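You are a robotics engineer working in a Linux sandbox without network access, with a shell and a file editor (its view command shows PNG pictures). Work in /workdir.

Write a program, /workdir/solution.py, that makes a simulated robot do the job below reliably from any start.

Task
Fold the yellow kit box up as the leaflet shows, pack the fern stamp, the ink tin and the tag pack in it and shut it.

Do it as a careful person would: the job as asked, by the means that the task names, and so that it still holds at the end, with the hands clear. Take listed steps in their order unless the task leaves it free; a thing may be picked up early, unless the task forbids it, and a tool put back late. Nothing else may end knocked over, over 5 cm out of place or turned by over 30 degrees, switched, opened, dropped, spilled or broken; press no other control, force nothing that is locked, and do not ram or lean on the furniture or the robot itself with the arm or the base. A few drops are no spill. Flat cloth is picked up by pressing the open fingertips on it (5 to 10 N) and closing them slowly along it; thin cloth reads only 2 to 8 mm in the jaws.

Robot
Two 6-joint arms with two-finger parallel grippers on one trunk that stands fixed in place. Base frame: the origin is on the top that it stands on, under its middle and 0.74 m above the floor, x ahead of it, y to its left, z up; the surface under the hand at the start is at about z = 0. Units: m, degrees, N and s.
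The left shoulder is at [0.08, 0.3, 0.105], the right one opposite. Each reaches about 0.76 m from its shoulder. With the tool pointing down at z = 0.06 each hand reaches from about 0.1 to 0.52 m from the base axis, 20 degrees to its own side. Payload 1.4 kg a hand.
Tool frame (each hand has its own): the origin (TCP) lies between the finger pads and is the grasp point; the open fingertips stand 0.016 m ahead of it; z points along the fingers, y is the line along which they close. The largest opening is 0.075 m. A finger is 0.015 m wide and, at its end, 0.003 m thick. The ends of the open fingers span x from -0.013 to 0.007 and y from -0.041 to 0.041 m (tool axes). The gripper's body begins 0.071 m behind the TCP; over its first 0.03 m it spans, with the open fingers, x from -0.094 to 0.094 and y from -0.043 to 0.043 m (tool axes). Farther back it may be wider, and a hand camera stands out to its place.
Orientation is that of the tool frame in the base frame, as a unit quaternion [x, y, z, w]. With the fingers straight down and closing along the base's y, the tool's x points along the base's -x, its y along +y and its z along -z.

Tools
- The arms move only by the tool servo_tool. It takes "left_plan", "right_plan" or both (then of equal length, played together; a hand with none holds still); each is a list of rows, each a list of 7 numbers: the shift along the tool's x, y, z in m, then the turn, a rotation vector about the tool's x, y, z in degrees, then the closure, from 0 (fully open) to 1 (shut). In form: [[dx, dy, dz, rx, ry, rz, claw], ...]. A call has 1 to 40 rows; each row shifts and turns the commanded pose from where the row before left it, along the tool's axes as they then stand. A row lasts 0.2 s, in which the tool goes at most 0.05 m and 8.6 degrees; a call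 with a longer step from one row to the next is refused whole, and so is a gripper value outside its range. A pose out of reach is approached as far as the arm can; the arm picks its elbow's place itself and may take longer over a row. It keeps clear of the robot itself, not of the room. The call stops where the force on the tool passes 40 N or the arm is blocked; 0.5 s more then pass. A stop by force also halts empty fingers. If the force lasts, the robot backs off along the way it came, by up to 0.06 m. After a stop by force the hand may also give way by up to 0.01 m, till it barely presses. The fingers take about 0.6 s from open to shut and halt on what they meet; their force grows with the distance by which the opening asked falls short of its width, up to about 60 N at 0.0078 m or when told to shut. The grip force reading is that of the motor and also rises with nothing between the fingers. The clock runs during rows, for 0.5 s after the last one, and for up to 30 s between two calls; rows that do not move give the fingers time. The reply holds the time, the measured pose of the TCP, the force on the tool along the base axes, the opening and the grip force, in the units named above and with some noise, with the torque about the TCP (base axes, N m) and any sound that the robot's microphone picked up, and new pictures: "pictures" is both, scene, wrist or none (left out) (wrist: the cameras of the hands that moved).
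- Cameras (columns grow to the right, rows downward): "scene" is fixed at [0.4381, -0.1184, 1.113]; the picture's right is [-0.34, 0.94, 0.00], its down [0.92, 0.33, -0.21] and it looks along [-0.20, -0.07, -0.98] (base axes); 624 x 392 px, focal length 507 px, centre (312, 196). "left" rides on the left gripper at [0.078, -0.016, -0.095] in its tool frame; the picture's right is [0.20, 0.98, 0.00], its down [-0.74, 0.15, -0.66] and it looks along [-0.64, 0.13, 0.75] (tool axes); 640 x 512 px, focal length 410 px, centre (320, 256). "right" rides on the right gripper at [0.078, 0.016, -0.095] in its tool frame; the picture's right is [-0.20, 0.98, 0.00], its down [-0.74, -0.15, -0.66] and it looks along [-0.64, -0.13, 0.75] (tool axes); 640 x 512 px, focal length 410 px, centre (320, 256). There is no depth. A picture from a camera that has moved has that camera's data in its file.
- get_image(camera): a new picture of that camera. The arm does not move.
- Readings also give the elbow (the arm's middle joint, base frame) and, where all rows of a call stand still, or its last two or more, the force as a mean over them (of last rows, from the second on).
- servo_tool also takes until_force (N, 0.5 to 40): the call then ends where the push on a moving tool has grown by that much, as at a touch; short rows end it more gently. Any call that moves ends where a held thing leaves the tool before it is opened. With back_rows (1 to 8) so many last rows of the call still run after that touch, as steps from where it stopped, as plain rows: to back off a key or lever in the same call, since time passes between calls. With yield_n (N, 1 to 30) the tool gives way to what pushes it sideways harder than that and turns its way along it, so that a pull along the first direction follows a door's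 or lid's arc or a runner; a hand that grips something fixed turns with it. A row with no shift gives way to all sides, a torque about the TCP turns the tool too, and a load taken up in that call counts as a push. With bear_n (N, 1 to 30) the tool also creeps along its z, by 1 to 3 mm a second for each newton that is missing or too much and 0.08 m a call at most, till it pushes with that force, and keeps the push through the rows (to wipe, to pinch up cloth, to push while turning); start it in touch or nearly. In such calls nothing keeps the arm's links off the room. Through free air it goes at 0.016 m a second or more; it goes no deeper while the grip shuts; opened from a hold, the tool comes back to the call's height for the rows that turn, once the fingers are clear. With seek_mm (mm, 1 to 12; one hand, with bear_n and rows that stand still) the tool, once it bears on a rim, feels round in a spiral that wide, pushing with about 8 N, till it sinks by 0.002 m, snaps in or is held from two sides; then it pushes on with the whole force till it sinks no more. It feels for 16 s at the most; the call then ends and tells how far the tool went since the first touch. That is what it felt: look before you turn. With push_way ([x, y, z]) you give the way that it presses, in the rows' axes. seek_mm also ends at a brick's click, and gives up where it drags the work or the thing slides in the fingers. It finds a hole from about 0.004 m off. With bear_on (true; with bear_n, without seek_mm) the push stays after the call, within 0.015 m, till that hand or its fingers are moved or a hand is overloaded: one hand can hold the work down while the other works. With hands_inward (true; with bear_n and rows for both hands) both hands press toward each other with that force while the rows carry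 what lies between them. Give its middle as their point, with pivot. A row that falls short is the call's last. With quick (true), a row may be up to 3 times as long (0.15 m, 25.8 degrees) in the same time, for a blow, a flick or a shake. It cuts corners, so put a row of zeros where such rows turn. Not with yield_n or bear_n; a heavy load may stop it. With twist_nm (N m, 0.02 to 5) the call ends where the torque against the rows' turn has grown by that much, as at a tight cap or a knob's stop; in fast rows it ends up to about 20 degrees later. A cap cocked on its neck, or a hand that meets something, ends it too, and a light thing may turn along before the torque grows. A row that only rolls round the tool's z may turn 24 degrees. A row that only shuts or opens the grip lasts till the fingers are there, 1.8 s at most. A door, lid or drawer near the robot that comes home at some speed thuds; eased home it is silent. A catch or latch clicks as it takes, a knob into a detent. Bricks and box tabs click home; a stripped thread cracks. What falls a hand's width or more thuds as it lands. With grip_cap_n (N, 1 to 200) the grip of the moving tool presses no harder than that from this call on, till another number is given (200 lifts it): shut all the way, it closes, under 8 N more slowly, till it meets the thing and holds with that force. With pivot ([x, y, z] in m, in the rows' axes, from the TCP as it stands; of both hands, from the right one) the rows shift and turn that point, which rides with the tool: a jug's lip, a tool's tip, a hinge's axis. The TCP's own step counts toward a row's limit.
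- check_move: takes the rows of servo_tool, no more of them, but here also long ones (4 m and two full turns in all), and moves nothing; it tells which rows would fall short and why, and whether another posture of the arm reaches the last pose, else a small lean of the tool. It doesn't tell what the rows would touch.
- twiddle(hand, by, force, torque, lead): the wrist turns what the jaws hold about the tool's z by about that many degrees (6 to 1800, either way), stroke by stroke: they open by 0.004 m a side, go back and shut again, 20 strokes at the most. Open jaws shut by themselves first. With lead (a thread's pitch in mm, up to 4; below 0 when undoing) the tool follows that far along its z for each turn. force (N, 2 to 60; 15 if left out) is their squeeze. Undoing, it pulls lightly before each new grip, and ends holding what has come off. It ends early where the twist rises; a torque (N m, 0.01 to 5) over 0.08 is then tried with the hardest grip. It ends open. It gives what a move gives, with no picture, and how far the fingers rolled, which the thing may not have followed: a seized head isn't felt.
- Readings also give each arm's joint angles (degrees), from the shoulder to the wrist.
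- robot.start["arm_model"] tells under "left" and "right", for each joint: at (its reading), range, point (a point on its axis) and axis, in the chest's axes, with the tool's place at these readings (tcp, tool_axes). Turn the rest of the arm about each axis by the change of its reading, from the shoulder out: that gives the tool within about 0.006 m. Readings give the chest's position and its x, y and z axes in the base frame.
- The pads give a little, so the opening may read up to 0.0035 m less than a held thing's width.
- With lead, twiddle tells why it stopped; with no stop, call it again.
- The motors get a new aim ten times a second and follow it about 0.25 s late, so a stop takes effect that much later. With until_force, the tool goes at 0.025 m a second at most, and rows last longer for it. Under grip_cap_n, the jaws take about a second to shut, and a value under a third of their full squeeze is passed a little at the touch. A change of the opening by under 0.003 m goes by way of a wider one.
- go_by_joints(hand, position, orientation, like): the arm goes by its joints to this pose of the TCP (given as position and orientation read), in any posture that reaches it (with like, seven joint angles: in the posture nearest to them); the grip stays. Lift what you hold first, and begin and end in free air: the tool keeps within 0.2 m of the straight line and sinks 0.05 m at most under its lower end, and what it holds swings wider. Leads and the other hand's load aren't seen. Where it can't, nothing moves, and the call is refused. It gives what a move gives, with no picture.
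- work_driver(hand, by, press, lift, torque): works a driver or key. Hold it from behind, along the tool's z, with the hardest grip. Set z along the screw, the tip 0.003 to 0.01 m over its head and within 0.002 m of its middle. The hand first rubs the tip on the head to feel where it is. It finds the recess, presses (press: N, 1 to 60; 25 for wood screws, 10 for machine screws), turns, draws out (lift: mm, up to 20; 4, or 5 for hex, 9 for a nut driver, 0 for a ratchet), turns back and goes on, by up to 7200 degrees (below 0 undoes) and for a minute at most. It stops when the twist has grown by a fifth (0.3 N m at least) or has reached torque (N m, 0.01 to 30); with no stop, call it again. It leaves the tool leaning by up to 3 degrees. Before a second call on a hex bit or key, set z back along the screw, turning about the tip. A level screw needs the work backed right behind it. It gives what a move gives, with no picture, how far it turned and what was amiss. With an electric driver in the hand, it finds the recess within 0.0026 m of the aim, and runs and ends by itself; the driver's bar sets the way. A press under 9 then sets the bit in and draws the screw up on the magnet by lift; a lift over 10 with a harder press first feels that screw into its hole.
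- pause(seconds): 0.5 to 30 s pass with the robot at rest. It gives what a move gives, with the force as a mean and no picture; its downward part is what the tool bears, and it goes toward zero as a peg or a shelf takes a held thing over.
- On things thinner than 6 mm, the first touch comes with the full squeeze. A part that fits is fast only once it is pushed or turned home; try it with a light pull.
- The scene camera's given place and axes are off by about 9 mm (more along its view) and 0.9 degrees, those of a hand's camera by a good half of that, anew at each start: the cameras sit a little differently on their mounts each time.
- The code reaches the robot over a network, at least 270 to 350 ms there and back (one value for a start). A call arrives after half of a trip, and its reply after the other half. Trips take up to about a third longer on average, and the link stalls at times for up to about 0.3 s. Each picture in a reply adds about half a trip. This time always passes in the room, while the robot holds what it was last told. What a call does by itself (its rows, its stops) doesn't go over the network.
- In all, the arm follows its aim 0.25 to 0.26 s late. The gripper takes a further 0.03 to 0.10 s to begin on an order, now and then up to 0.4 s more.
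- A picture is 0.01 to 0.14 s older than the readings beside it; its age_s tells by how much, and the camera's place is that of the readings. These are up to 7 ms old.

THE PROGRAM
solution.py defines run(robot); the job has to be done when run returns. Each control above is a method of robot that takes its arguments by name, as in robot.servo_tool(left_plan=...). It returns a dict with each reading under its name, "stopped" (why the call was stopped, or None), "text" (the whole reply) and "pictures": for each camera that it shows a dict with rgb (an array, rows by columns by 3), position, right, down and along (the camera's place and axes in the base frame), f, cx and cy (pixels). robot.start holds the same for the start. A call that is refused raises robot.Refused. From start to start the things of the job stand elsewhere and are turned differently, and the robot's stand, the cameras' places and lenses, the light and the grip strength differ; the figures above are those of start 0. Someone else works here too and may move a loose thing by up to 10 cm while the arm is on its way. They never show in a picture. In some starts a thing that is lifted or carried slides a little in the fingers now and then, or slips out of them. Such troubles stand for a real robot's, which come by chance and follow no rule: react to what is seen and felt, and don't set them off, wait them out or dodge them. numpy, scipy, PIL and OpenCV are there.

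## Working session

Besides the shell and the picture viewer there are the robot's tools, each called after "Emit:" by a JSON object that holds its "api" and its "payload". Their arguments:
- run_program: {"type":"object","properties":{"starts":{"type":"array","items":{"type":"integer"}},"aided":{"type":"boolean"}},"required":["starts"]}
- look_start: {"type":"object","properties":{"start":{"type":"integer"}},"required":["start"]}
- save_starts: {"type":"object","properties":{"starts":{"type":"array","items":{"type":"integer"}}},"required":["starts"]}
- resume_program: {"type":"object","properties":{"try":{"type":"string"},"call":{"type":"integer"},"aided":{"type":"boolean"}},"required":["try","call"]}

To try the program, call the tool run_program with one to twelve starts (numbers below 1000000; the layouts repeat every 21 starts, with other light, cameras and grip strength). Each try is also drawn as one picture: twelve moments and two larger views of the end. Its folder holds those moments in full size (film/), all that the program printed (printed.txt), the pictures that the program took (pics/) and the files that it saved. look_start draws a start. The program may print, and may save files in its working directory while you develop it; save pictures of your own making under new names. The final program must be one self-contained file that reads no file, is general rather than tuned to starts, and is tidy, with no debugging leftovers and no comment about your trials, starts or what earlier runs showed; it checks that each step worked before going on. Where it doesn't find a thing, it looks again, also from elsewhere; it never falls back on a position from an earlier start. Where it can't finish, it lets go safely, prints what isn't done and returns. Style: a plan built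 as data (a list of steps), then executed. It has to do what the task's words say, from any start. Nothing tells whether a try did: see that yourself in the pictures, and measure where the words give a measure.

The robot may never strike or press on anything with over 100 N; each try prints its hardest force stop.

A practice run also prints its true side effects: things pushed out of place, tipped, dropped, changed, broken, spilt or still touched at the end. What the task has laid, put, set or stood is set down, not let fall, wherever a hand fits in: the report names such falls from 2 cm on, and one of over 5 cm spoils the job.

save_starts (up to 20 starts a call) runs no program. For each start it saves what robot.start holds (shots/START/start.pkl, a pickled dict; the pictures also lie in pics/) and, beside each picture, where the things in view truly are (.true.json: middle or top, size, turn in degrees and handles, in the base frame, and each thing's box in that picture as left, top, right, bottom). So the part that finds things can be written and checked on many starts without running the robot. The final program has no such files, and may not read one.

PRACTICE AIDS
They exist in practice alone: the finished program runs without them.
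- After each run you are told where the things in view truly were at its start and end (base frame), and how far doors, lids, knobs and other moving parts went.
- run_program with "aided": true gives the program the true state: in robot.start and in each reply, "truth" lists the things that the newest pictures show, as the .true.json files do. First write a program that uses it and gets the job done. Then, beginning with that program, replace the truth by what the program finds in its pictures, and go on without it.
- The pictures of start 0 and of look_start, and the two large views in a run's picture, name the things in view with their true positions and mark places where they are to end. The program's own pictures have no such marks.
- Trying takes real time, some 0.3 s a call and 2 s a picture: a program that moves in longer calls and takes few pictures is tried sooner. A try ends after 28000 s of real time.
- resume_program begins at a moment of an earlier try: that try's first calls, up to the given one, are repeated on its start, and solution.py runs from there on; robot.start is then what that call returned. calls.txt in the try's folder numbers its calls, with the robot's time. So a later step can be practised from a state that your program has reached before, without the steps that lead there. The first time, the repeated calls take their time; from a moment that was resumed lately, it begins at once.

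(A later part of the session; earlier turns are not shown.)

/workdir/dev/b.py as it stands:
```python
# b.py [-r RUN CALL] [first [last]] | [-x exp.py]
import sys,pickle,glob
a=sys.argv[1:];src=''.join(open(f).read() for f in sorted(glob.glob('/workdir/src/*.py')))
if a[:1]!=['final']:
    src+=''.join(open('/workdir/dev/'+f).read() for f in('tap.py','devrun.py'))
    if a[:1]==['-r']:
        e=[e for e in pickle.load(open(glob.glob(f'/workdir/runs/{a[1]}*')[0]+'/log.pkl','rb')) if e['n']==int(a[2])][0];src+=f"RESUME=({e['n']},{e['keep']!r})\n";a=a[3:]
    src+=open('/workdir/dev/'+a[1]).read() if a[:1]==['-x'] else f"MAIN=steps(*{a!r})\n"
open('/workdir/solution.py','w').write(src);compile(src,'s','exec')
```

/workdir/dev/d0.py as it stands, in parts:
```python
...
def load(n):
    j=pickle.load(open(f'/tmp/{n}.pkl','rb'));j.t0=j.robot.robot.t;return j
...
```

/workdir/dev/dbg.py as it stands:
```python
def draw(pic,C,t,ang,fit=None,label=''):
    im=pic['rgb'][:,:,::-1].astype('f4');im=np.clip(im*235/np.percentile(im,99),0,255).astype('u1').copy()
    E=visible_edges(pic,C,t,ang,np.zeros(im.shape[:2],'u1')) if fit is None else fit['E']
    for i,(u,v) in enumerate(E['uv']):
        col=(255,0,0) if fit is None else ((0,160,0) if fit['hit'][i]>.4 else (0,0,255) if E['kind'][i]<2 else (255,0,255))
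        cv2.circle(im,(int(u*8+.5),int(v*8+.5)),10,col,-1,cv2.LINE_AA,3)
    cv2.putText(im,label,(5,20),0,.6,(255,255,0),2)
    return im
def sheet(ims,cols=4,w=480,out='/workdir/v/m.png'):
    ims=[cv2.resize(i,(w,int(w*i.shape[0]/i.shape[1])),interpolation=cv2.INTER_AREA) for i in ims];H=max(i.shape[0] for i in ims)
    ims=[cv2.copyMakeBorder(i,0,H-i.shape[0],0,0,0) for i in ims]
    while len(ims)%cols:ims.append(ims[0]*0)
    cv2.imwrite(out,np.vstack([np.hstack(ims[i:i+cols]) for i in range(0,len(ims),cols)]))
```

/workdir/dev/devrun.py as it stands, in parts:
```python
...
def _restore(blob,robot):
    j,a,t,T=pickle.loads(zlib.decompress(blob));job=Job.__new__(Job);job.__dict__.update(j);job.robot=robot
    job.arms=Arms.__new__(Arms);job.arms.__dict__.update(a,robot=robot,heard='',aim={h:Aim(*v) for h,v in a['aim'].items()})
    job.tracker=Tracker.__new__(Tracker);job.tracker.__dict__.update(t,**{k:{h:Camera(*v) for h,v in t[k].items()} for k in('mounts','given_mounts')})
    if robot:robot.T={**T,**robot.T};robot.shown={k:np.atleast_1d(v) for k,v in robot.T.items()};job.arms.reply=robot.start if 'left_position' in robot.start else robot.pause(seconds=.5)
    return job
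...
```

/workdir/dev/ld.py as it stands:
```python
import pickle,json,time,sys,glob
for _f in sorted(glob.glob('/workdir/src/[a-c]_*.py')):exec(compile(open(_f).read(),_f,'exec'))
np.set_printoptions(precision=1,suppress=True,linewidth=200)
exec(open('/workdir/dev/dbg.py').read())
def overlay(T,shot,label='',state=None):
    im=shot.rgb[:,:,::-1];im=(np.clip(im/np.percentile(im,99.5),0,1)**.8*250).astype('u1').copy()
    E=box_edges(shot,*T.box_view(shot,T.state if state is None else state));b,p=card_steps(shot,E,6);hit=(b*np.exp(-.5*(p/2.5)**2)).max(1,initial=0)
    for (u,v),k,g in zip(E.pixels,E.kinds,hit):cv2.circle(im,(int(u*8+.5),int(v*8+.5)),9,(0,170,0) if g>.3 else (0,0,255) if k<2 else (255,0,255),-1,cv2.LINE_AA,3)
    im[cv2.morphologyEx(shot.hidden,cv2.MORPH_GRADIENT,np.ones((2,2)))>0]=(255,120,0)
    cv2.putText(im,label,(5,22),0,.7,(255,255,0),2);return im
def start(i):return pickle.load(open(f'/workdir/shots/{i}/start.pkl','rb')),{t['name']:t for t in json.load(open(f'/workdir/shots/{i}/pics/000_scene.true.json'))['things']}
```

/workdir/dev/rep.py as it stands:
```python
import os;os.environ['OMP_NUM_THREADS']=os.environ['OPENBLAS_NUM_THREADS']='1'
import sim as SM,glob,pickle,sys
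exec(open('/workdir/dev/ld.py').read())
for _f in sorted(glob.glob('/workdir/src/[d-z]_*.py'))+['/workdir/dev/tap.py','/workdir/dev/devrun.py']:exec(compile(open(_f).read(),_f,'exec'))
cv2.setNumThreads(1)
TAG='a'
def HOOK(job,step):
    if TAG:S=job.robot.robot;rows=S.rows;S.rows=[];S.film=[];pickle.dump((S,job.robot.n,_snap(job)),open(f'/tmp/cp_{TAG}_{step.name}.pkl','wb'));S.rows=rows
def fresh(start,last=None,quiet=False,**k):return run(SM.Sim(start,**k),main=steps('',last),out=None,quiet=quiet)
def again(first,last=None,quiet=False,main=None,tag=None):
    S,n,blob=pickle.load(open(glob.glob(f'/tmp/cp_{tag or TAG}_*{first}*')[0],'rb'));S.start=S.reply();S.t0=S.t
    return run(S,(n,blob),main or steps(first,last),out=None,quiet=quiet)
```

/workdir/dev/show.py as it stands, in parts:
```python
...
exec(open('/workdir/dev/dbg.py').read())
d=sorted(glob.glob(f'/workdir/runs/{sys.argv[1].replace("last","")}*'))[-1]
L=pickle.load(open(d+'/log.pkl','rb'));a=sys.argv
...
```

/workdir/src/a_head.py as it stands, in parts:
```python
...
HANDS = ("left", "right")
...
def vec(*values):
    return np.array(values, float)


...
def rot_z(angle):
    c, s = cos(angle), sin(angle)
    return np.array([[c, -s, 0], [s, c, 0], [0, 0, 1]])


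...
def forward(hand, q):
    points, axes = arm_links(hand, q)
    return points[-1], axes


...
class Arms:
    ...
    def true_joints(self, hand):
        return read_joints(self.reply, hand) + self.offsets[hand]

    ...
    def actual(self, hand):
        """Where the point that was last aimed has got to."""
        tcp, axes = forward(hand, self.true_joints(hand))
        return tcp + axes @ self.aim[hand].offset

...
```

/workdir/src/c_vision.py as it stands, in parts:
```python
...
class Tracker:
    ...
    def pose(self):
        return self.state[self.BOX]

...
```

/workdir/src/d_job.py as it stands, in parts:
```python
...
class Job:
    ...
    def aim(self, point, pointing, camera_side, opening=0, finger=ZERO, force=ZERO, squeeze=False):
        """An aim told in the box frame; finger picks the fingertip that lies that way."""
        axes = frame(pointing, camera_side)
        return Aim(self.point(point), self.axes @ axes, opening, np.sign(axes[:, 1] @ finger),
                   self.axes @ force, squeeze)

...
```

```bash
cd /workdir && cat dev/sim.py
```

```text
# rough local replica of the cell, for designing motions
import json,mujoco,copy,collections
from scipy.spatial import ConvexHull
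exec(open('/workdir/dev/lib1.py').read().split('class Rig')[0]);exec(open('/workdir/dev/model.py').read());exec(open('/workdir/dev/vision.py').read())
LONG=dict(FW='front wall',WT='wall top',IW='inner wall',BW='back wall',L='lid',LF='lid flap',LS='left side',RS='right side',LFE='left front ear',RFE='right front ear',LBE='left back ear',RBE='right back ear',LLW='left lid wing',RLW='right lid wing')
LEN=dict(FW=174,WT=167,IW=167,BW=174,L=163,LF=156,LS=147,RS=147,LFE=43,RFE=43,LBE=43,RBE=43,LLW=131,RLW=131)
GOODS={'fern stamp':((44,44,18),(.8,.68,.45)),'ink tin':((62,42,17),(.7,.12,.42)),'tag pack':((70,40,17),(.1,.5,.56))}
S=lambda v:' '.join(f'{a/1000:.6f}' for a in np.ravel(v))
F=lambda v:' '.join(f'{a:.6g}' for a in np.ravel(v))
Q0=np.array([0,0,90,0,90,0.])
class Sim:
    class Refused(Exception):pass
    def __init__(s,start,seed=None,box=None,err=1,muf=.85,mut=.45,kc=.9,edge=None):
        rng=s.rng=np.random.default_rng(start if seed is None else seed)
        st=pickle.load(open(f'/workdir/shots/{start}/start.pkl','rb'));T={t['name']:t for t in json.load(open(f'/workdir/shots/{start}/pics/000_scene.true.json'))['things']}
        s.scene={k:v for k,v in st['pictures']['scene'].items()};meshes=[]
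        def mesh(P,name,attr):
            meshes.append(f'<mesh name="m{len(meshes)}" vertex="{S(P)}"/>');return f'<geom name="{name}.{len(meshes)}" type="mesh" mesh="m{len(meshes)-1}" {attr}/>'
        def prism(poly,z0,z1):return [(x,y,z) for x,y in poly for z in(z0,z1)]
        def bx(name,x0,x1,y0,y1,z0,z1,attr):
            meshes.append('');return f'<geom name="{name}.{len(meshes)}" type="box" pos="{S([(x0+x1)/2,(y0+y1)/2,(z0+z1)/2])}" size="{S([abs(x1-x0)/2,abs(y1-y0)/2,abs(z1-z0)/2])}" {attr}/>'
        ring=lambda r,x=0,y=0,n=10:[(x+r*cos(a),y+r*sin(a)) for a in np.arange(n)*360/n]
        def rod(a,b,r):
            a,b=np.array(a,float),np.array(b,float);R=frame(b-a,[.1,1,0]);return [p+R@[x,y,0] for x,y in ring(r,n=6) for p in(a-R[:,2]*r*.7,b+R[:,2]*r*.7)]
        def panel(n):
            par,piv,ax,poly=PANELS[n];A=f'class="card"';h=CARD/2
            if n=='base':g=bx(n,-86.8,86.8,-67.5,76,-h,h,A)+bx(n,-86.8,86.8,-76.9,-73,-h,h,A)+''.join(bx(n,a,b,-73,-67.5,-h,h,A) for a,b in((-86.8,-66),(-29,29),(66,86.8)))
            elif n=='IW':g=mesh(prism([(80,-177.5),(83.5,-131.4),(-83.5,-131.4),(-80,-177.5)],-h,h),n,A)+bx('tab',32,63,-180.3,-177,-h,h,A)+bx('tab',-63,-32,-180.3,-177,-h,h,A)
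            elif len(poly)==4 and len({p[0] for p in poly})==2:P=np.array(poly);g=bx(n,P[:,0].min(),P[:,0].max(),P[:,1].min(),P[:,1].max(),-h,h,A)
            else:g=mesh(prism(poly,-h,h),n,A)
            kids=''.join(panel(k) for k,v in PANELS.items() if v[0]==n)
            if par is None:
                b=box or (*np.array(T['yellow kit box']['centre'][:2])*1000,T['yellow kit box']['yaw'])
                return f'<body name="base" pos="{S([b[0],b[1],1.45])}" euler="0 0 {b[2]}"><joint type="free" armature="1e-5"/>{g}{kids}</body>'
            k=kc*LEN[n]/1000
            return f'<body name="{n}"><joint name="{n}" pos="{S([*piv,0])}" axis="{ax[0]} {ax[1]} 0" stiffness="{k}" damping="{k*.03}" armature="1e-5" range="-90 175"/>{g}{kids}</body>'
        def arm(h):
            d=SIDE[h];c=2 if d>0 else 4;A=f'class="arm" contype="{c}" conaffinity="{15-c}"';P=hand_parts(h,0);Wt=A+' rgba=".8 .8 .8 1"'
            J=lambda i,ax:f'<joint name="{h}{i}" axis="{ax}" frictionloss="{[.4,.7,.6,.06,.06,.05][i]*rng.uniform(.6,1.4)}" armature="{.03 if i<3 else .003}"/>'
            I=lambda m,p:f'<inertial pos="{S(p)}" mass="{m}" diaginertia="{m*.002} {m*.002} {m*.002}"/>'
            fing=''.join(f'<body name="{h}f{k}" gravcomp="1"><joint name="{h}f{k}" type="slide" axis="0 {1-2*k} 0" range="0 .0378" damping="30" armature=".3" solreflimit=".004 1"/>{I(.05,(0,0,-40))}'+''.join(mesh(p,f'{h[0]}fing{"tip" if j<3 else "root"}',A) for j,p in enumerate(P[6*k:6*k+6]))+'</body>' for k in(0,1))
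            return f'''<body pos="{S([60,300*d,105])}" gravcomp="1">{J(0,f"0 0 {-d}")}{I(.3,(0,0,0))}
<body pos=".02 0 0" gravcomp="1">{J(1,"0 1 0")}{I(1,(0,0,130))}{mesh(rod((0,0,0),(0,0,264),38),h[0]+"upper",Wt)}
<body pos="0 0 .264" gravcomp="1">{J(2,"0 1 0")}{I(.9,(120,0,50))}{mesh(rod((40,0,60),(245,0,60),36),h[0]+"fore",Wt)}
<body pos=".245 0 .06" gravcomp="1">{J(3,"0 1 0")}{I(.3,(40,0,0))}{mesh(rod((74,0,0),(74,0,50),33),h[0]+"wrist",A)}
<body pos=".074 0 0" gravcomp="1">{J(4,f"0 0 {d}")}{I(.2,(0,0,0))}
<body gravcomp="1">{J(5,f"{-d} 0 0")}{I(.5,(60,0,0))}
<body name="{h}" pos=".1663 0 -.044" euler="0 90 0" gravcomp="1">{I(.01,(0,0,0))}{"".join(mesh(p,h[0]+n,A) for n,p in zip(("body","motor","rod","cam"),P[12:]))}{fing}</body></body></body></body></body></body></body>'''
        bd=T.get('goods board',dict(centre=[.35,-.32],yaw=90));sh=np.array(T['yellow t-shirt']['centre'][:2])*1000 if 'yellow t-shirt' in T else np.array([300,284.])
        b0=box or (*np.array(T['yellow kit box']['centre'][:2])*1000,T['yellow kit box']['yaw']);SP=np.array([(-110,-35),(-40,-80),(90,-80),(115,0),(70,80),(-10,95),(-100,75)])
        pts=np.vstack([v[:,:3] for v in SAMPLES.values()])@Rz(b0[2]).T+[b0[0],b0[1],0]
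        while any(cv2.pointPolygonTest((SP+sh).astype('f4'),(p[0],p[1]),True)>-2 for p in pts):sh[1]+=5
        s.edge=edge or rng.choice([435,470,515]);things=''
        things+=f'<body name="goods board" pos="{F(bd["centre"][:2])} .003" euler="0 0 {bd["yaw"]}"><freejoint/>'+bx('board',-50,50,-135,135,-3,3,'mass=".11" rgba=".35 .27 .24 1"')+'</body>'
        for i,(n,(sz,col)) in enumerate(GOODS.items()):
            p=np.array([*bd['centre'][:2],0])*1000+Rz(bd['yaw'])@[0,88*(i-1),6+sz[2]/2]
            things+=f'<body name="{n}" pos="{S(p)}" euler="0 0 {bd["yaw"]}"><freejoint/>'+bx(n.split()[1],-sz[0]/2,sz[0]/2,-sz[1]/2,sz[1]/2,-sz[2]/2,sz[2]/2,f'mass=".03" rgba="{F(col)} 1"')+'</body>'
        things+=f'<body name="yellow t-shirt" pos="{S([*sh,0])}"><joint type="slide" axis="1 0 0" frictionloss="1.2"/><joint type="slide" axis="0 1 0" frictionloss="1.2"/>'+mesh(prism([(-110,-35),(-40,-80),(90,-80),(115,0),(70,80),(-10,95),(-100,75)],1,25)+prism(ring(55),30,100),'shirt','mass=".15" rgba=".62 .5 .16 1"')+'</body>'
        fixed=bx('table',-400,s.edge,-1100,620,-30,0,'rgba=".72 .64 .52 1"')+bx('floor',-2000,3000,-3000,3000,-800,-740,'rgba=".5 .36 .26 1"')+mesh(prism(ring(52),0,25)+prism(ring(35),25,70),'mast','rgba=".2 .2 .2 1"')+mesh(prism(ring(20),0,800),'mast','rgba=".3 .3 .35 1"')
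        for d in(1,-1):fixed+=bx('mount',24,96,200*d,400*d,0,20,'rgba=".2 .2 .2 1"')+mesh(prism(ring(42,60,300*d),0,60),'mount','rgba=".2 .2 .2 1" contype="8" conaffinity="1"').replace('contype="8" conaffinity="1"','contype="0" conaffinity="1"')
        body=panel('base')+arm('left')+arm('right');K=np.array([63,85,80,11,11,10.])
        act=''.join(f'<position joint="{h}{i}" kp="{K[i]}" kv="{K[i]*.07}"/>' for h in HANDS for i in range(6))+''.join(f'<position tendon="{h}" kp="7000" forcerange="-45 45"/>' for h in HANDS)
        xml=f'''<mujoco><option timestep=".002" integrator="implicitfast" cone="elliptic" impratio="10" noslip_iterations="2"/>
<default><geom friction="{mut} .005 .0001" solref=".004 1" solimp=".98 .995 .001"/><default class="card"><geom density="170" friction=".4 .005 .0001" rgba=".85 .68 .16 1"/></default><default class="arm"><geom friction="{muf} .005 .0001" rgba=".17 .17 .18 1"/></default></default>
<asset>{"".join(meshes)}</asset><worldbody>{fixed}{body}{things}</worldbody>
<tendon>{"".join(f'<fixed name="{h}"><joint joint="{h}f0" coef="1"/><joint joint="{h}f1" coef="1"/></fixed>' for h in HANDS)}</tendon>
<equality>{"".join(f'<joint joint1="{h}f0" joint2="{h}f1" solref=".004 1" solimp=".99 .999 .001"/>' for h in HANDS)}</equality><actuator>{act}</actuator></mujoco>'''
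        m=s.m=mujoco.MjModel.from_xml_string(xml);d=s.d=mujoco.MjData(m)
        s.qa={h:[m.joint(f'{h}{i}').qposadr[0] for i in range(6)] for h in HANDS};s.fa={h:[m.joint(f'{h}f{i}').qposadr[0] for i in(0,1)] for h in HANDS}
        s.ha=[m.joint(n).qposadr[0] for n in LONG];s.set=np.zeros(len(LONG))
        s.off={h:rng.normal(size=6)*[.7,.7,.7,1.8,1.8,1.8]*err for h in HANDS}
        s.mount={h:(MOUNT[h][0]@turn(rng.normal(size=3)*.25*err),MOUNT[h][1]+rng.normal(size=3)*4*err) for h in HANDS}
        s.serr=(turn(rng.normal(size=3)*.5*err),rng.normal(size=3)*[5,5,10]*err);s.cmd={};s.aim={};s.w={};s.t=0;s.sounds=[];s.latched=set()
        for i,h in enumerate(HANDS):
            s.cmd[h]=pose(st,h);q=ik(h,*s.cmd[h])[0];s.aim[h]=q;s.w[h]=75.
            d.qpos[s.qa[h]]=d.ctrl[6*i:6*i+6]=np.radians(q+s.off[h]-Q0);d.qpos[s.fa[h]]=.0375;d.ctrl[12+i]=.075
        s.gname=[m.geom(i).name.split('.')[0] for i in range(m.ngeom)];s.touch={};s.faces=[];s.film=[];s.rows=[]
        for i in range(m.ngeom):
            if m.geom_type[i]==6:V=np.array([[a,b,c] for a in(-1,1) for b in(-1,1) for c in(-1,1)])*m.geom_size[i]
            else:k=m.geom_dataid[i];V=m.mesh_vert[m.mesh_vertadr[k]:m.mesh_vertadr[k]+m.mesh_vertnum[k]].astype(float)
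            V=V*1000;fs=[]
            for e in ConvexHull(V).equations:
                if any(e[:3]@f[0]>.99999 for f in fs):continue
                P=V[np.abs(V@e[:3]+e[3])<.02];R=frame(e[:3],P[0]-P.mean(0));u=(P-P.mean(0))@R;o=np.argsort(np.arctan2(u[:,1],u[:,0]))
                fs.append((e[:3],P[o],min(cv2.minAreaRect(u[:,:2].astype('f4'))[1])<2.9))
            s.faces.append(fs)
        s.step(.3);s.t=0;s.p0={n:d.body(n).xpos.copy() for n in('goods board','yellow t-shirt')};s.start=s.reply(['scene',*HANDS])
    def ang(s):return dict(zip(LONG,np.degrees(s.d.qpos[s.ha])))
    def step(s,T,to={}):
        m,d=s.m,s.d;n=max(1,round(T/.02));q0=dict(s.aim)
        for k in range(n):
            for i,h in enumerate(HANDS):
                if h in to:s.aim[h]=q0[h]+(to[h]-q0[h])*(k+1)/n;d.ctrl[6*i:6*i+6]=np.radians(s.aim[h]+s.off[h]-Q0)
                w=s.w[h]/1000 if s.w[h]>.01 else -.006;d.ctrl[12+i]+=min(.0025,max(-.0025,w-d.ctrl[12+i]))
            mujoco.mj_step(m,d,10)
            if k%5==0:
                a=np.degrees(d.qpos[s.ha]);up=.63*(a-8);s.set+=np.where(up>s.set,up-s.set,np.minimum(0,a+8-s.set))*.1/2
                m.qpos_spring[s.ha]=np.radians(s.set);f=np.zeros(6);tot=collections.Counter()
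                for i,(g1,g2) in enumerate(d.contact.geom):
                    mujoco.mj_contactForce(m,d,i,f);tot['-'.join(sorted((s.gname[g1],s.gname[g2])))]+=f[0]
                for key,v in tot.items():s.touch[key]=max(s.touch.get(key,0),v)
                A=s.ang();Fm=panel_frames(A);p=Fm['IW'][0]@[0,-180,0]+Fm['IW'][1]
                if 'tab' not in s.latched and p[1]<-68.5 and p[2]<2 and A['FW']>70:s.latched.add('tab');s.sounds.append('click')
        s.t+=T
    def true(s,h):b=s.d.body(h);return b.xpos*1000,b.xmat.reshape(3,3).copy()
    def render(s,C,t,f,W,H):
        img=np.full((H,W,3),120,'u1');zb=np.zeros((H,W),'f4');d=s.d
        for i,fs in enumerate(s.faces):
            R=C@d.geom_xmat[i].reshape(3,3);o=C@(d.geom_xpos[i]*1000-t)
            for n,P,thin in fs:
                nc=R@n;Q=P@R.T+o;k=nc@Q[0]
                if k>-1e-3 or Q[:,2].max()<20:continue
                if Q[:,2].min()<20:
                    L=[]
                    for a,b in zip(Q,np.roll(Q,-1,0)):
                        if a[2]>=20:L.append(a)
                        if (a[2]<20)!=(b[2]<20):L.append(a+(b-a)*(20-a[2])/(b[2]-a[2]))
                    Q=np.array(L)
                uv=Q[:,:2]/Q[:,2:]*f+[W/2-.5,H/2-.5];x0,y0=np.maximum(np.ceil(uv.min(0)),0).astype(int);x1,y1=np.minimum(np.floor(uv.max(0))+1,[W,H]).astype(int)
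                if x1<=x0 or y1<=y0:continue
                u,v=np.arange(x0,x1,dtype='f4')[None],np.arange(y0,y1,dtype='f4')[:,None]
                iz=float(nc[0]/f/k)*(u-W/2+.5)+(float(nc[1]/f/k)*(v-H/2+.5)+float(nc[2]/k));ok=iz>zb[y0:y1,x0:x1]
                for a,b in zip(uv.tolist(),np.roll(uv,-1,0).tolist()):ok&=(b[0]-a[0])*(v-a[1])<=(b[1]-a[1])*(u-a[0])
                sh=.62+.38*max(0,(C.T@nc)@unit([.3,-.4,1]))
                if thin and (s.gname[i] in PANELS or s.gname[i]=='tab'):sh*=.45
                zb[y0:y1,x0:x1][ok]=iz[ok];img[y0:y1,x0:x1][ok]=s.m.geom_rgba[i,:3]*sh*220
        return cv2.GaussianBlur(img,(0,0),.6)
    def picture(s,c):
        if c=='scene':
            p=dict(s.scene);C=orth(np.array([p['right'],p['down'],p['along']]));H,W=p['rgb'].shape[:2]
            p['rgb']=s.render(C@s.serr[0],np.array(p['position'])*1000+s.serr[1],p['f'],W,H);return p
        P,R=s.true(c);C,t=s.mount[c];rgb=s.render(C@R.T,P+R@t,410,640,512);P,R=fk(c,s.q(c));C=MOUNT[c][0]@R.T
        return dict(rgb=rgb,position=(P+R@MOUNT[c][1])/1000,right=C[0],down=C[1],along=C[2],f=410.,cx=320.,cy=256.)
    def view(s,az=-20,el=30,dist=620,f=620,W=420,H=330):
        c=s.d.body('base').xpos*1000+[30,0,50];v=Rz(az)@[cos(el),0,sin(el)];R=frame(-v,np.cross(Z,v));return s.render(R.T,c+v*dist,f,W,H)
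    def q(s,h):return np.degrees(s.d.qpos[s.qa[h]])+Q0-s.off[h]
    def reply(s,cams=()):
        r=dict(t=round(s.t,1),stopped=None,text=' '.join(s.sounds),pictures={c:s.picture(c) for c in cams});d=s.d
        if s.sounds:r['sound']=s.sounds;s.sounds=[]
        for i,h in enumerate(HANDS):
            q=s.q(h);P,R=fk(h,q);J=jac(h,q,np.zeros(3));J[:3]/=1000;w=-np.linalg.solve(J.T,d.actuator_force[6*i:6*i+6])
            r.update({h+'_position':list(P/1000),h+'_orientation':list(Rot.from_matrix(R).as_quat()),h+'_contact_force':[round(float(a),1) for a in w[:3]+s.rng.normal(size=3)*.5],h+'_width':float(d.qpos[s.fa[h]].sum()),h+'_grip_force':max(0,-d.actuator_force[12+i]),h+'_joint angles':list(q)})
        def th(n,b):R=d.body(b).xmat.reshape(3,3);return dict(name=n,centre=list(d.body(b).xpos),yaw=np.degrees(np.arctan2(R[1,0],R[0,0])),tilt=np.degrees(np.arccos(min(1,R[2,2]))))
        r['truth']=[th('yellow kit box','base')]+[th(n,n) for n in[*GOODS,*s.p0]]+[dict(name='yellow kit box '+LONG[k],now=v) for k,v in s.ang().items()]
        r['contacts']={k:round(v,1) for k,v in s.touch.items() if v>.3};s.touch={}
        s.film.append(d.qpos.copy())
        return r
    def servo_tool(s,left_plan=None,right_plan=None,pictures=None,grip_cap_n=None,until_force=None):
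        P={h:p for h,p in zip(HANDS,(left_plan,right_plan)) if p};n=len(next(iter(P.values())));s.step(.16)
        for h,p in P.items():
            if len(p)!=n or n>40 or any(np.linalg.norm(r[:3])>.05 or np.linalg.norm(r[3:6])>8.6 or not 0<=r[6]<=1 for r in p):raise s.Refused('bad rows')
            if grip_cap_n:s.m.actuator_forcerange[12+HANDS.index(h),0]=-min(45,grip_cap_n)
        for k in range(n):
            to={}
            for h,p in P.items():
                a,R=s.cmd[h];s.cmd[h]=(a+R@np.array(p[k][:3])*1000,R@turn(p[k][3:6]));to[h],mg=ik(h,*s.cmd[h]);s.w[h]=75*(1-p[k][6])
                if mg<-.01:print('!! OUT OF REACH',h,to[h]);to[h]=np.clip(to[h],*LIM.T)
            s.step(.2,to);s.rows.append((s.t,s.d.qpos.copy()))
        s.step(.26);r=s.reply({'both':['scene',*P],'scene':['scene'],'wrist':list(P)}.get(pictures,[]));s.step(.16);s.t+=.24;return r
    def get_image(s,camera):s.step(.4);return s.reply([camera])
    def pause(s,seconds):s.step(seconds+.3);return s.reply()
    def strip(s,t0,t1,n=12,cols=4,**k):
        q=s.d.qpos.copy();ims=[];T=np.array([r[0] for r in s.rows])
        for t in (np.linspace(t0,t1,n) if np.isscalar(t0) else t0):
            s.d.qpos[:]=s.rows[np.abs(T-t).argmin()][1];mujoco.mj_kinematics(s.m,s.d);im=s.view(**k)[:,:,::-1].copy();cv2.putText(im,f'{t:.0f}',(4,18),0,.6,(0,0,255),2);ims.append(im)
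        s.d.qpos[:]=q;mujoco.mj_forward(s.m,s.d);sheet(ims,cols,ims[0].shape[1])
exec(open('/workdir/dev/dbg.py').read())
def section(s,times,axis='y',lo=-200,hi=20,zh=150,k=1.5,cols=4):
    "side view outline in the box frame"
    q=s.d.qpos.copy();T=np.array([r[0] for r in s.rows]);ims=[];o=None
    for t in times:
        s.d.qpos[:]=s.rows[np.abs(T-t).argmin()][1];mujoco.mj_kinematics(s.m,s.d)
        if o is None:b=s.d.body('base');o=b.xpos*[1000,1000,0];B=b.xmat.reshape(3,3).copy();e=B[:,'xy'.index(axis)]
        im=np.full((int(zh*k)+8,int((hi-lo)*k),3),255,'u1');cv2.line(im,(0,int(zh*k)),(9999,int(zh*k)),(0,0,0))
        for i,fs in enumerate(s.faces):
            n=s.gname[i]
            if n in('table','floor','mount','shirt','board'):continue
            P=np.vstack([f[1] for f in fs])@s.d.geom_xmat[i].reshape(3,3).T+s.d.geom_xpos[i]*1000-o
            col=(0,130,220) if n in PANELS or n=='tab' else (200,0,0) if n[0]=='r' else (0,160,0) if n[0]=='l' else (150,150,150)
            cv2.polylines(im,[cv2.convexHull((np.c_[P@e-lo,zh-P[:,2]]*k*8).astype('i4'))],True,col,1,cv2.LINE_AA,3)
        cv2.putText(im,f'{t:.1f}',(4,16),0,.5,(0,0,255),1);im[:,-1]=0;ims.append(im)
    s.d.qpos[:]=q;mujoco.mj_forward(s.m,s.d);sheet(ims,cols,ims[0].shape[1])
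```

```bash
cd /workdir && python3 dev/b.py
```

```text
(no output)
```

Emit:
{"api": "run_program", "payload": {"starts": [6], "aided": true}}

```text
start 6: the program ran to its end; ended at 255 s after 139 calls; force stops 0; side effects: none; picture: runs/024_start6/film.png
truly, at the start (base frame, m): yellow kit box middle [0.281, -0.19, 0.002], turned 10.0 degrees; fern stamp middle [0.337, -0.471, 0.015], turned 87.0 degrees; yellow kit box inside top [0.28, -0.188, 0.003], turned 10.0 degrees; ink tin middle [0.249, -0.465, 0.015], turned 87.0 degrees; tag pack middle [0.161, -0.46, 0.015], turned 87.0 degrees; folded teal t-shirt middle [0.075, -0.675, 0.031], turned 91.0 degrees; orange t-shirt middle [0.325, -0.644, 0.032], its own corners (two of the hem, then the upper outer ends) [[0.293, -0.622, 0.001], [0.293, -0.642, 0.003], [0.341, -0.734, 0.001], [0.261, -0.582, 0.006]], the middle of its top edge [0.436, -0.61, 0.004], 21% lying open; folded teal t-shirt middle [0.065, -0.679, 0.01], turned 89.0 degrees; yellow t-shirt middle [0.3, 0.184, 0.032], its own corners (two of the hem, then the upper outer ends) [[0.332, 0.162, 0.001], [0.332, 0.182, 0.003], [0.284, 0.274, 0.001], [0.364, 0.122, 0.006]], the middle of its top edge [0.189, 0.15, 0.004], 21% lying open; goods board middle [0.249, -0.465, 0.003], turned 87.0 degrees; baren knob middle [0.205, -0.83, 0.017], turned -90.0 degrees; yellow kit box lid flap middle [0.23, 0.093, 0.003], turned to 0.0 degrees (shut 90.0, open 0.0); yellow kit box right lid wing middle [0.344, 0.024, 0.002], turned to -0.0 degrees (shut 90.0, open 0.0); baren cover middle [0.175, -0.935, 0.011], turned 90.0 degrees; yellow kit box inner wall middle [0.308, -0.342, 0.002], turned to 0.0 degrees (shut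 90.0, open 0.0); yellow kit box left front ear middle [0.19, -0.31, 0.002], turned to -0.0 degrees (shut 90.0, open 0.0)
truly, at the end (base frame, m): yellow kit box middle [0.239, -0.115, 0.002], turned -89.0 degrees; fern stamp middle [0.337, -0.471, 0.015], turned 87.0 degrees; yellow kit box inside top [0.241, -0.115, 0.003], turned -89.0 degrees; ink tin middle [0.249, -0.465, 0.015], turned 87.0 degrees; tag pack middle [0.161, -0.46, 0.015], turned 87.0 degrees; yellow kit box right front ear middle [0.139, -0.228, 0.002], turned to 0.2 degrees (shut 90.0, open 0.0); yellow kit box left side middle [0.236, -0.004, 0.002], turned to 0.1 degrees (shut 90.0, open 0.0); yellow kit box right side middle [0.242, -0.225, 0.002], turned to 0.0 degrees (shut 90.0, open 0.0); yellow kit box left front ear middle [0.134, -0.007, 0.002], turned to 0.1 degrees (shut 90.0, open 0.0); yellow t-shirt middle [0.333, 0.184, 0.029], its own corners (two of the hem, then the upper outer ends) [[0.349, 0.17, 0.001], [0.341, 0.188, 0.003], [0.282, 0.274, 0.001], [0.454, 0.16, 0.006]], the middle of its top edge [0.288, 0.127, 0.003], 26% lying open; yellow kit box front wall middle [0.138, -0.117, 0.002], turned to -0.1 degrees (shut 90.0, open 0.0); yellow kit box wall top middle [0.111, -0.118, 0.002], turned to 0.9 degrees (shut 90.0, open 0.0); yellow kit box left back ear middle [0.336, -0.002, 0.002], turned to 0.2 degrees (shut 90.0, open 0.0); yellow kit box inner wall middle [0.084, -0.119, 0.002], turned to 0.3 degrees (shut 90.0, open 0.0); yellow kit box right back ear middle [0.342, -0.223, 0.002], turned to 0.3 degrees (shut 90.0, open 0.0); yellow kit box back wall middle [0.34, -0.112, 0.002], turned to 0.0 degrees (shut 90.0, open 0.0)
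truly, parts that move: yellow kit box lid flap turns from 90 (shut) to 0 (open) degrees: 0 at the start, 0 to 0.5 on the way, 0.5 at the end; yellow kit box right lid wing turns from 90 (shut) to 0 (open) degrees: -0 at the start, -0 to 0.1 on the way, 0.1 at the end; yellow kit box inner wall turns from 90 (shut) to 0 (open) degrees: 0 at the start, 0 to 1.3 on the way, 0.3 at the end; yellow kit box left front ear turns from 90 (shut) to 0 (open) degrees: -0 at the start, -0 to 0.1 on the way, 0.1 at the end; yellow kit box back wall turns from 90 (shut) to 0 (open) degrees: 0.1 at the start, -0 to 0.2 on the way, 0 at the end; yellow kit box right back ear turns from 90 (shut) to 0 (open) degrees: 0 at the start, 0 to 0.3 on the way, 0.3 at the end; yellow kit box right side turns from 90 (shut) to 0 (open) degrees: -0 at the start, -0 to 0.3 on the way, 0 at the end; yellow kit box left back ear turns from 90 (shut) to 0 (open) degrees: 0 at the start, 0 to 0.2 on the way, 0.2 at the end
```

```bash
cd /workdir && ./o
```

```text
runs/024_start6
== @0 find the flat box
   @3 see1 0.96 26.3,-10.7,0.6
   @10 see3 0.93 4.6,5.0,0.9
== @21 turn it to face the robot
#26 slide t53 lF-4,0,5 w0 rF2,-2,5 w0  box=308,-188,2,-15,0  
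#30 stand_back t60 lF0,-1,1 w0 rF0,0,0 w0  t-shirt=333,185,29,0,0  
#39 slide t76 lF-4,2,5 w0 rF5,-1,8 w0  box=316,-185,2,-34,0  
#41 slide t78 lF-5,4,6 w0 rF4,-1,6 w0  box=316,-186,2,-36,0  
#53 slide t100 lF4,-2,5 w0 rF5,-2,8 w0  box=287,-128,2,-69,0  
#54 slide t101 lF1,1,6 w0 rF4,-3,12 w0  box=285,-127,2,-69,0  
   @61 see3 0.12 -4.0,12.0,-20.0
#67 slide t124 lF3,0,8 w0 rF6,1,7 w0  box=281,-118,2,-82,0  
#68 slide t125 lF-1,2,8 w0 rF5,1,6 w0  box=279,-118,2,-82,0  
#80 slide t145 lF2,1,7 w0 rF4,2,6 w0  box=281,-117,2,-86,0  
#82 slide t147 lF-1,3,7 w0 rF5,2,7 w0  box=279,-118,2,-86,0  
== @88 raise the front edge
   @91 see1 0.94 -1.8,5.1,0.1
#96 pry t172 rF0,0,16 w65  box=276,-118,2,-87,0  
#97 pry t175 rF-2,-1,9 w28  box=272,-118,2,-87,0  
#98 pry t178  box=270,-115,2,-87,0  
#99 pry t179 rF4,2,5 w0  box=263,-116,2,-87,0  
#100 pry t182 rF0,-1,-1 w72  box=267,-117,2,-87,0  
   @105 see3 0.95 0.7,0.8,0.4 IW~3
   @108 see1 0.93 -1.6,3.6,0.4 IW~1
#115 pry t210 rF0,-2,11 w28  box=264,-116,2,-87,0  
#116 pry t213  box=259,-115,2,-88,0  
#117 pry t214 rF4,1,8 w0  box=251,-115,2,-88,0  
#118 pry t217 rF1,0,0 w75  box=255,-116,2,-88,0  
   @123 see3 0.95 0.5,1.2,0.7 IW~3(1)
   @126 see1 0.93 -1.6,3.8,0.7 IW~1
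#131 pry t242 rF1,-2,8 w32  box=250,-115,1,-88,0  
#132 pry t245  box=245,-113,2,-88,0  
#133 pry t247 rF5,1,8 w0  box=235,-114,2,-89,0  
#134 pry t249 rF1,0,0 w75  box=239,-115,2,-89,0  
   @139 see3 0.93 0.6,1.0,0.9 IW~2
NOT DONE raise the front edge
== @139 end t=253.6
```

View /workdir/runs/024_start6/film.png

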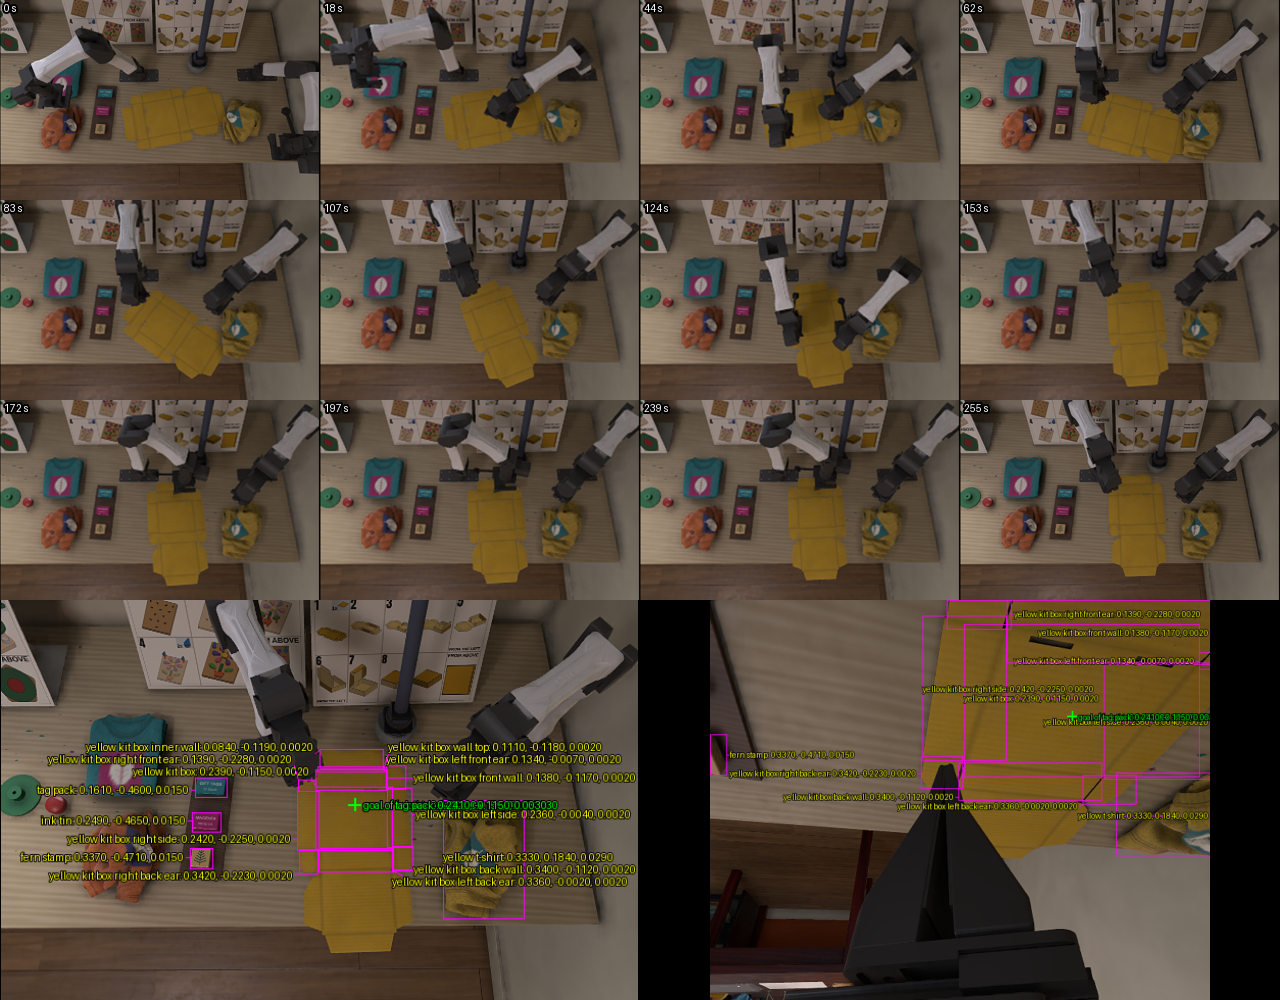

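```bash
cd /workdir && cat > dev/lg.py <<'EOF'
# lg.py RUN a b : per call readings
import sys
exec(open('/workdir/dev/rep.py').read().replace('import sim as SM,','import '))
d=sorted(glob.glob(f'/workdir/runs/{sys.argv[1].replace("last","")}*'))[-1]
L=pickle.load(open(d+'/log.pkl','rb'))
for e in L:
    if int(sys.argv[2])<=e['n']<=int(sys.argv[3]) and 'left_position' in e['r']:
        j=_restore(e['keep'],None);j.arms.reply=e['r'];o=e['line']
        b=e['T'].get('box',np.r_[j.tracker.pose[:2],0,j.tracker.pose[2]]);B=rot_z(b[3]);O=vec(b[0],b[1],0)
        for h in HANDS:
            if f' {h[0]}F' in e['line']:o+=f" | aim {(j.arms.aim[h].point-O)@B} act {(j.arms.actual(h)-O)@B} z {forward(h,j.arms.true_joints(h))[1][:,2]@B*57.3}"
        print(o,b[[0,1,3]],*[f'{k}={e["T"].get(k,0):.0f}' for k in sys.argv[4:]])
EOF
python3 dev/lg.py 024 22 29; python3 dev/lg.py 024 88 118 IW WT FW
```

```text
#22 slide t44 lF-1,1,0 w0 rF-1,-1,-1 w0 | aim [-20.7 120.4  92.8] act [-21.9 120.9  92.5] z [ -2.  -11.7 -56.1] | aim [ 21.1 -54.7  92.8] act [ 22.1 -53.5  90.6] z [  2.1  11.4 -56.1] [ 281. -190.   10.]
#23 slide t45 lF1,1,1 w0 rF0,-1,0 w0 | aim [-20.7 120.4  27.8] act [-21.5 120.9  29.4] z [ -2.1 -11.7 -56.1] | aim [ 21.1 -54.7  27.8] act [ 20.8 -53.9  27.8] z [  1.9  11.5 -56.1] [ 281. -190.   10.]
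#26 slide t53 lF-4,0,5 w0 rF2,-2,5 w0 | aim [ 29.1 114.1   2.8] act [ 25.5 124.7  -0.3] z [  2.1 -10.2 -56.3] | aim [  2.6 -63.9   2.8] act [  6.1 -57.8   3.2] z [ -2.2  12.8 -55.8] [ 308. -188.  -15.]
#27 slide t54 lF-5,4,7 w0 rF4,-1,7 w0 | aim [ 32.7 103.5   2.8] act [ 24.9 123.8   0. ] z [  0.6  -8.5 -56.7] | aim [ -0.9 -70.1   2.8] act [  6.3 -59.4   2.8] z [ -1.4  13.7 -55.6] [ 308. -188.  -15.]
#28 slide t55 lF-4,3,6 w0 rF4,0,3 w0 | aim [36.9 93.8  2.8] act [ 26.5 121.7   0.3] z [  0.1  -7.3 -56.8] | aim [ -4.5 -74.6   2.8] act [  3.7 -61.3   3. ] z [ -1.2  14.4 -55.4] [ 308. -188.  -15.]
#29 slide t58 lF2,-2,1 w0 rF0,-2,0 w0 | aim [ 29.8 115.4  92.8] act [ 29.4 115.3  89.6] z [  7.5 -14.6 -54.9] | aim [  3.3 -62.7  92.8] act [  2.3 -58.2  93. ] z [ -3.5  12.2 -55.9] [ 307. -189.  -15.]
#89 raise_front_edge t156 lF1,-1,0 w0 | aim [-274.8  -40.5  150. ] act [-269.9  -38.1  149.1] z [  8.6   8.8 -56. ] [ 279. -118.  -86.] IW=0 WT=0 FW=-0
#90 pry t159 rF1,1,0 w73 | aim [  -1.3 -147.4   61.4] act [  -1.1 -149.1   60.1] z [  0.4   2.1 -57.3] [ 279. -118.  -86.] IW=0 WT=0 FW=-0
#92 pry t161 rF1,0,1 w73 | aim [  -4.9 -149.4   13.4] act [  -6.9 -150.5    9.3] z [  0.1   2.2 -57.3] [ 279. -118.  -86.] IW=0 WT=0 FW=-0
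#93 settle t162 rF0,1,0 w73 | aim [  -4.9 -149.4   13.4] act [  -4.1 -150.3   10.3] z [  0.7   2.2 -57.3] [ 279. -118.  -86.] IW=0 WT=0 FW=-0
#94 settle t163 rF0,1,0 w73 | aim [  -4.9 -149.4   13.4] act [  -4.1 -149.8   14.4] z [ -0.2   2.5 -57.2] [ 279. -118.  -86.] IW=0 WT=0 FW=-0
#95 pry t165 rF1,0,17 w73 | aim [  -4.9 -149.4    1.4] act [  -5.3 -151.7    2.6] z [ -0.7   1.9 -57.3] [ 279. -118.  -86.] IW=0 WT=0 FW=-0
#96 pry t172 rF0,0,16 w65 | aim [  -2.2 -146.5    1.4] act [  -2.3 -148.6    2.6] z [ -0.6   1.9 -57.3] [ 276. -118.  -87.] IW=0 WT=0 FW=-0
#97 pry t175 rF-2,-1,9 w28 | aim [  -2.6 -110.1    2.8] act [  -4.  -100.2   -4.8] z [  0.3 -28.2 -49.9] [ 272. -118.  -87.] IW=1 WT=1 FW=-0
#98 pry t178 [ 270. -115.  -87.] IW=1 WT=1 FW=-0
#99 pry t179 rF4,2,5 w0 | aim [  -0.1 -101.2    2.8] act [ -8.7 -88.2  -1.9] z [ -2.4 -11.4 -56.1] [ 263. -116.  -87.] IW=1 WT=1 FW=-0
#100 pry t182 rF0,-1,-1 w72 | aim [  -1.3 -105.2   72.8] act [   0.6 -103.8   79.3] z [ -1.1   0.3 -57.3] [ 267. -117.  -87.] IW=1 WT=1 FW=0
#101 stand_back t186 lF0,0,0 w0 rF0,0,-1 w29 | aim [-206.4  -39.1  150. ] act [-205.   -38.8  146.9] z [  8.    8.5 -56.1] | aim [131.1 -96.8 150. ] act [ 133.4 -101.5  154.5] z [ -4.8  12.5 -55.7] [ 267. -117.  -87.] IW=1 WT=1 FW=0
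#102 inspect t187 [ 267. -117.  -87.] IW=1 WT=1 FW=0
#106 raise_front_edge t190 lF1,0,0 w0 | aim [-273.5  -42.7  150. ] act [-272.4  -42.2  147.5] z [  8.6   8.5 -56. ] [ 267. -117.  -87.] IW=1 WT=1 FW=0
#107 pry t193 rF0,0,1 w73 | aim [   0.2 -147.2   61.4] act [   3.9 -145.8   66.6] z [ -0.8   2.6 -57.2] [ 267. -117.  -87.] IW=1 WT=1 FW=0
#109 pry t195 rF0,-1,0 w73 | aim [  -2.7 -149.3   13.4] act [  -1.2 -149.2   19.8] z [ -0.6   2.9 -57.2] [ 267. -117.  -87.] IW=1 WT=1 FW=0
#110 settle t196 rF0,1,0 w73 | aim [  -2.7 -149.3   13.4] act [  -2.1 -149.5   12. ] z [  0.2   2.6 -57.2] [ 267. -117.  -87.] IW=1 WT=1 FW=0
#111 settle t197 rF1,1,0 w73 | aim [  -2.7 -149.3   13.4] act [  -1.7 -148.9   12.2] z [  0.2   2.6 -57.2] [ 267. -117.  -87.] IW=1 WT=1 FW=0
#112 settle t198 rF0,0,0 w73 | aim [  -2.7 -149.3   13.4] act [  -1.7 -148.9   12.6] z [  0.4   2.4 -57.2] [ 267. -117.  -87.] IW=1 WT=1 FW=0
#113 pry t200 rF2,1,20 w73 | aim [  -2.7 -149.3    1.4] act [  -5.6 -150.     2.1] z [ -0.7   1.7 -57.3] [ 267. -117.  -87.] IW=1 WT=1 FW=-0
#114 pry t206 rF0,2,20 w71 | aim [  -2.7 -148.3    1.4] act [  -5.6 -149.     2.1] z [ -0.6   1.7 -57.3] [ 266. -117.  -87.] IW=1 WT=1 FW=-0
#115 pry t210 rF0,-2,11 w28 | aim [  -1.8 -110.9    2.8] act [ -6.9 -96.8  -6.4] z [ -0.6 -28.1 -49.9] [ 264. -116.  -87.] IW=0 WT=1 FW=-0
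#116 pry t213 [ 259. -115.  -88.] IW=0 WT=1 FW=-0
#117 pry t214 rF4,1,8 w0 | aim [  1.6 -97.9   2.8] act [ -9.8 -84.3  -3.1] z [ -2.1 -11.8 -56. ] [ 251. -115.  -88.] IW=0 WT=1 FW=-0
#118 pry t217 rF1,0,0 w75 | aim [   0.5 -101.9   72.8] act [  -1.9 -101.4   74.5] z [ -1.   -0.4 -57.3] [ 255. -116.  -88.] IW=0 WT=1 FW=-0
```

```bash
cd /workdir && cat dev/e6.py dev/e5.py; cat dev/c1.py; ls runs
```

```text
def main(g):
    h='right'
    T=W(g)
    def P(a,r=36,off=5):
        return T(h,[0,86.8+r*cos(a)+off*sin(a),1.6+r*sin(a)-off*cos(a)],[0,-.35,-1],-X)
    def cyc(top,t):
        g.mv('in',right=[P(a) for a in np.linspace(70,top,6)],v=12)
        if t:wait(g,t)
        g.mv('back',right=[P(a) for a in np.linspace(top,50,6)],v=12)
    cyc(165,0);cyc(165,0);cyc(165,20);cyc(190,5);cyc(190,20);cyc(215,5)
def main(g):
    canon(g)
    T=W(g)
    P=lambda h,y,z:T(h,[0,y,z],[0,-sin(15),-cos(15)],-X,75,1)
    g.go('over',**{h:P(h,145,30) for h in HANDS},pictures='both')
    z0=touch(g,{h:(lambda z,h=h:P(h,145,z)) for h in HANDS});print(z0)
    g.mv('in',**{h:[P(h,145,z0[h]-2),P(h,115,z0[h]-2)] for h in HANDS},v=5)
    arc=lambda h,a,r:P(h,86.8+r*cos(a),z0[h]+r*sin(a))
    g.mv('lift',**{h:[arc(h,a,28) for a in(10,20,30)] for h in HANDS},v=5,pictures='wrist')
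    g.mv('lift',**{h:[arc(h,a,28) for a in(40,50,60)] for h in HANDS},v=5,pictures='wrist')
    g.mv('lift',**{h:[arc(h,a,28) for a in(70,80,90)] for h in HANDS},v=5,pictures='both')
    g.mv('off',**{h:P(h,145,30) for h in HANDS},v=10,pictures='both')
DOWN=frame(-Z,-X)
def yawof(B): return np.degrees(np.arctan2(B[1,0],B[0,0]))
def shove(g,to,turn,c=(0,30,0)):
    o,B=g.box;p0=o+B@c
    def T(u,z): return {h:tip(p0+(np.array([*to,0])-p0)*u+Rz(turn*(u-.5))@[0,90*s,z],frame([.15,-.25*s,-1],-X)) for h,s in SIDE.items()}
    g.go('over',**T(0,30))
    g.mv('shove',**{h:[T(0,-8)[h]]+[T(u,-8)[h] for u in np.linspace(0,1,7)]+[T(1,30)[h]] for h in HANDS},v=10)
    if type(g.robot).__name__=='Mock':g.robot.setbox(np.array([*to,0])-Rz(turn)@B@c,yawof(B)+turn);g.truth()
def canon(g,x=300,y=-60):
    o,B=g.box;t=-90-yawof(B)
    g.go('up',right=([250,-450,160],frame([.1,0,-1],-X),0),left=([330,300,200],frame([.3,0,-1],-X),0))
    shove(g,(340,o[1]+30),t/2)
    shove(g,(x+30,y),-90-yawof(g.box[1]))
    shove(g,(x+30,y),-90-yawof(g.box[1]))
def W(g):
    o,B=g.box;A=B@Rz(90)
    def T(h,p,z,x,w=0,f=0,pt=(0,0,16)):
        m=np.array([1,SIDE[h],1]);R=frame(np.array(z)*m,np.array(x)*m)
        return tip(o+A@(np.array(p)*m),A@R,w,f*SIDE[h],np.array(pt)*m)
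    return T
STIFF=np.array([63,95,90,12,12,10])*1000.
def push(h,T,F,f=0,pt=(0,0,16)):
    q,_=ik(h,*T[:2]);J=jac(h,q,np.array(pt)+[0,f*T[2]/2,0])[:3]
    return (*fk(h,q+np.degrees(J.T@np.array(F,float)/STIFF)),T[2])
def BX(g):
    o,B=g.box
    return lambda p,z,x,w=0,f=0,pt=(0,0,16):tip(o+B@np.array(p,float),B@frame(z,x),w,f,pt)
HOME=dict(right=(np.array([250,-450,160.]),frame([.1,0,-1],-X),75),left=(np.array([330,300,200.]),frame([.3,0,-1],-X),75))
003_start0
004_start6
005_start6
006_start6
007_start6
008_start6
009_start10
009_start6
010_start6
011_start6
012_start6
013_start6
014_start20
015_start20
016_start20
017_start20
018_start6
019_start6
020_start6
021_start6
022_start6
023_start6
024_start6
```

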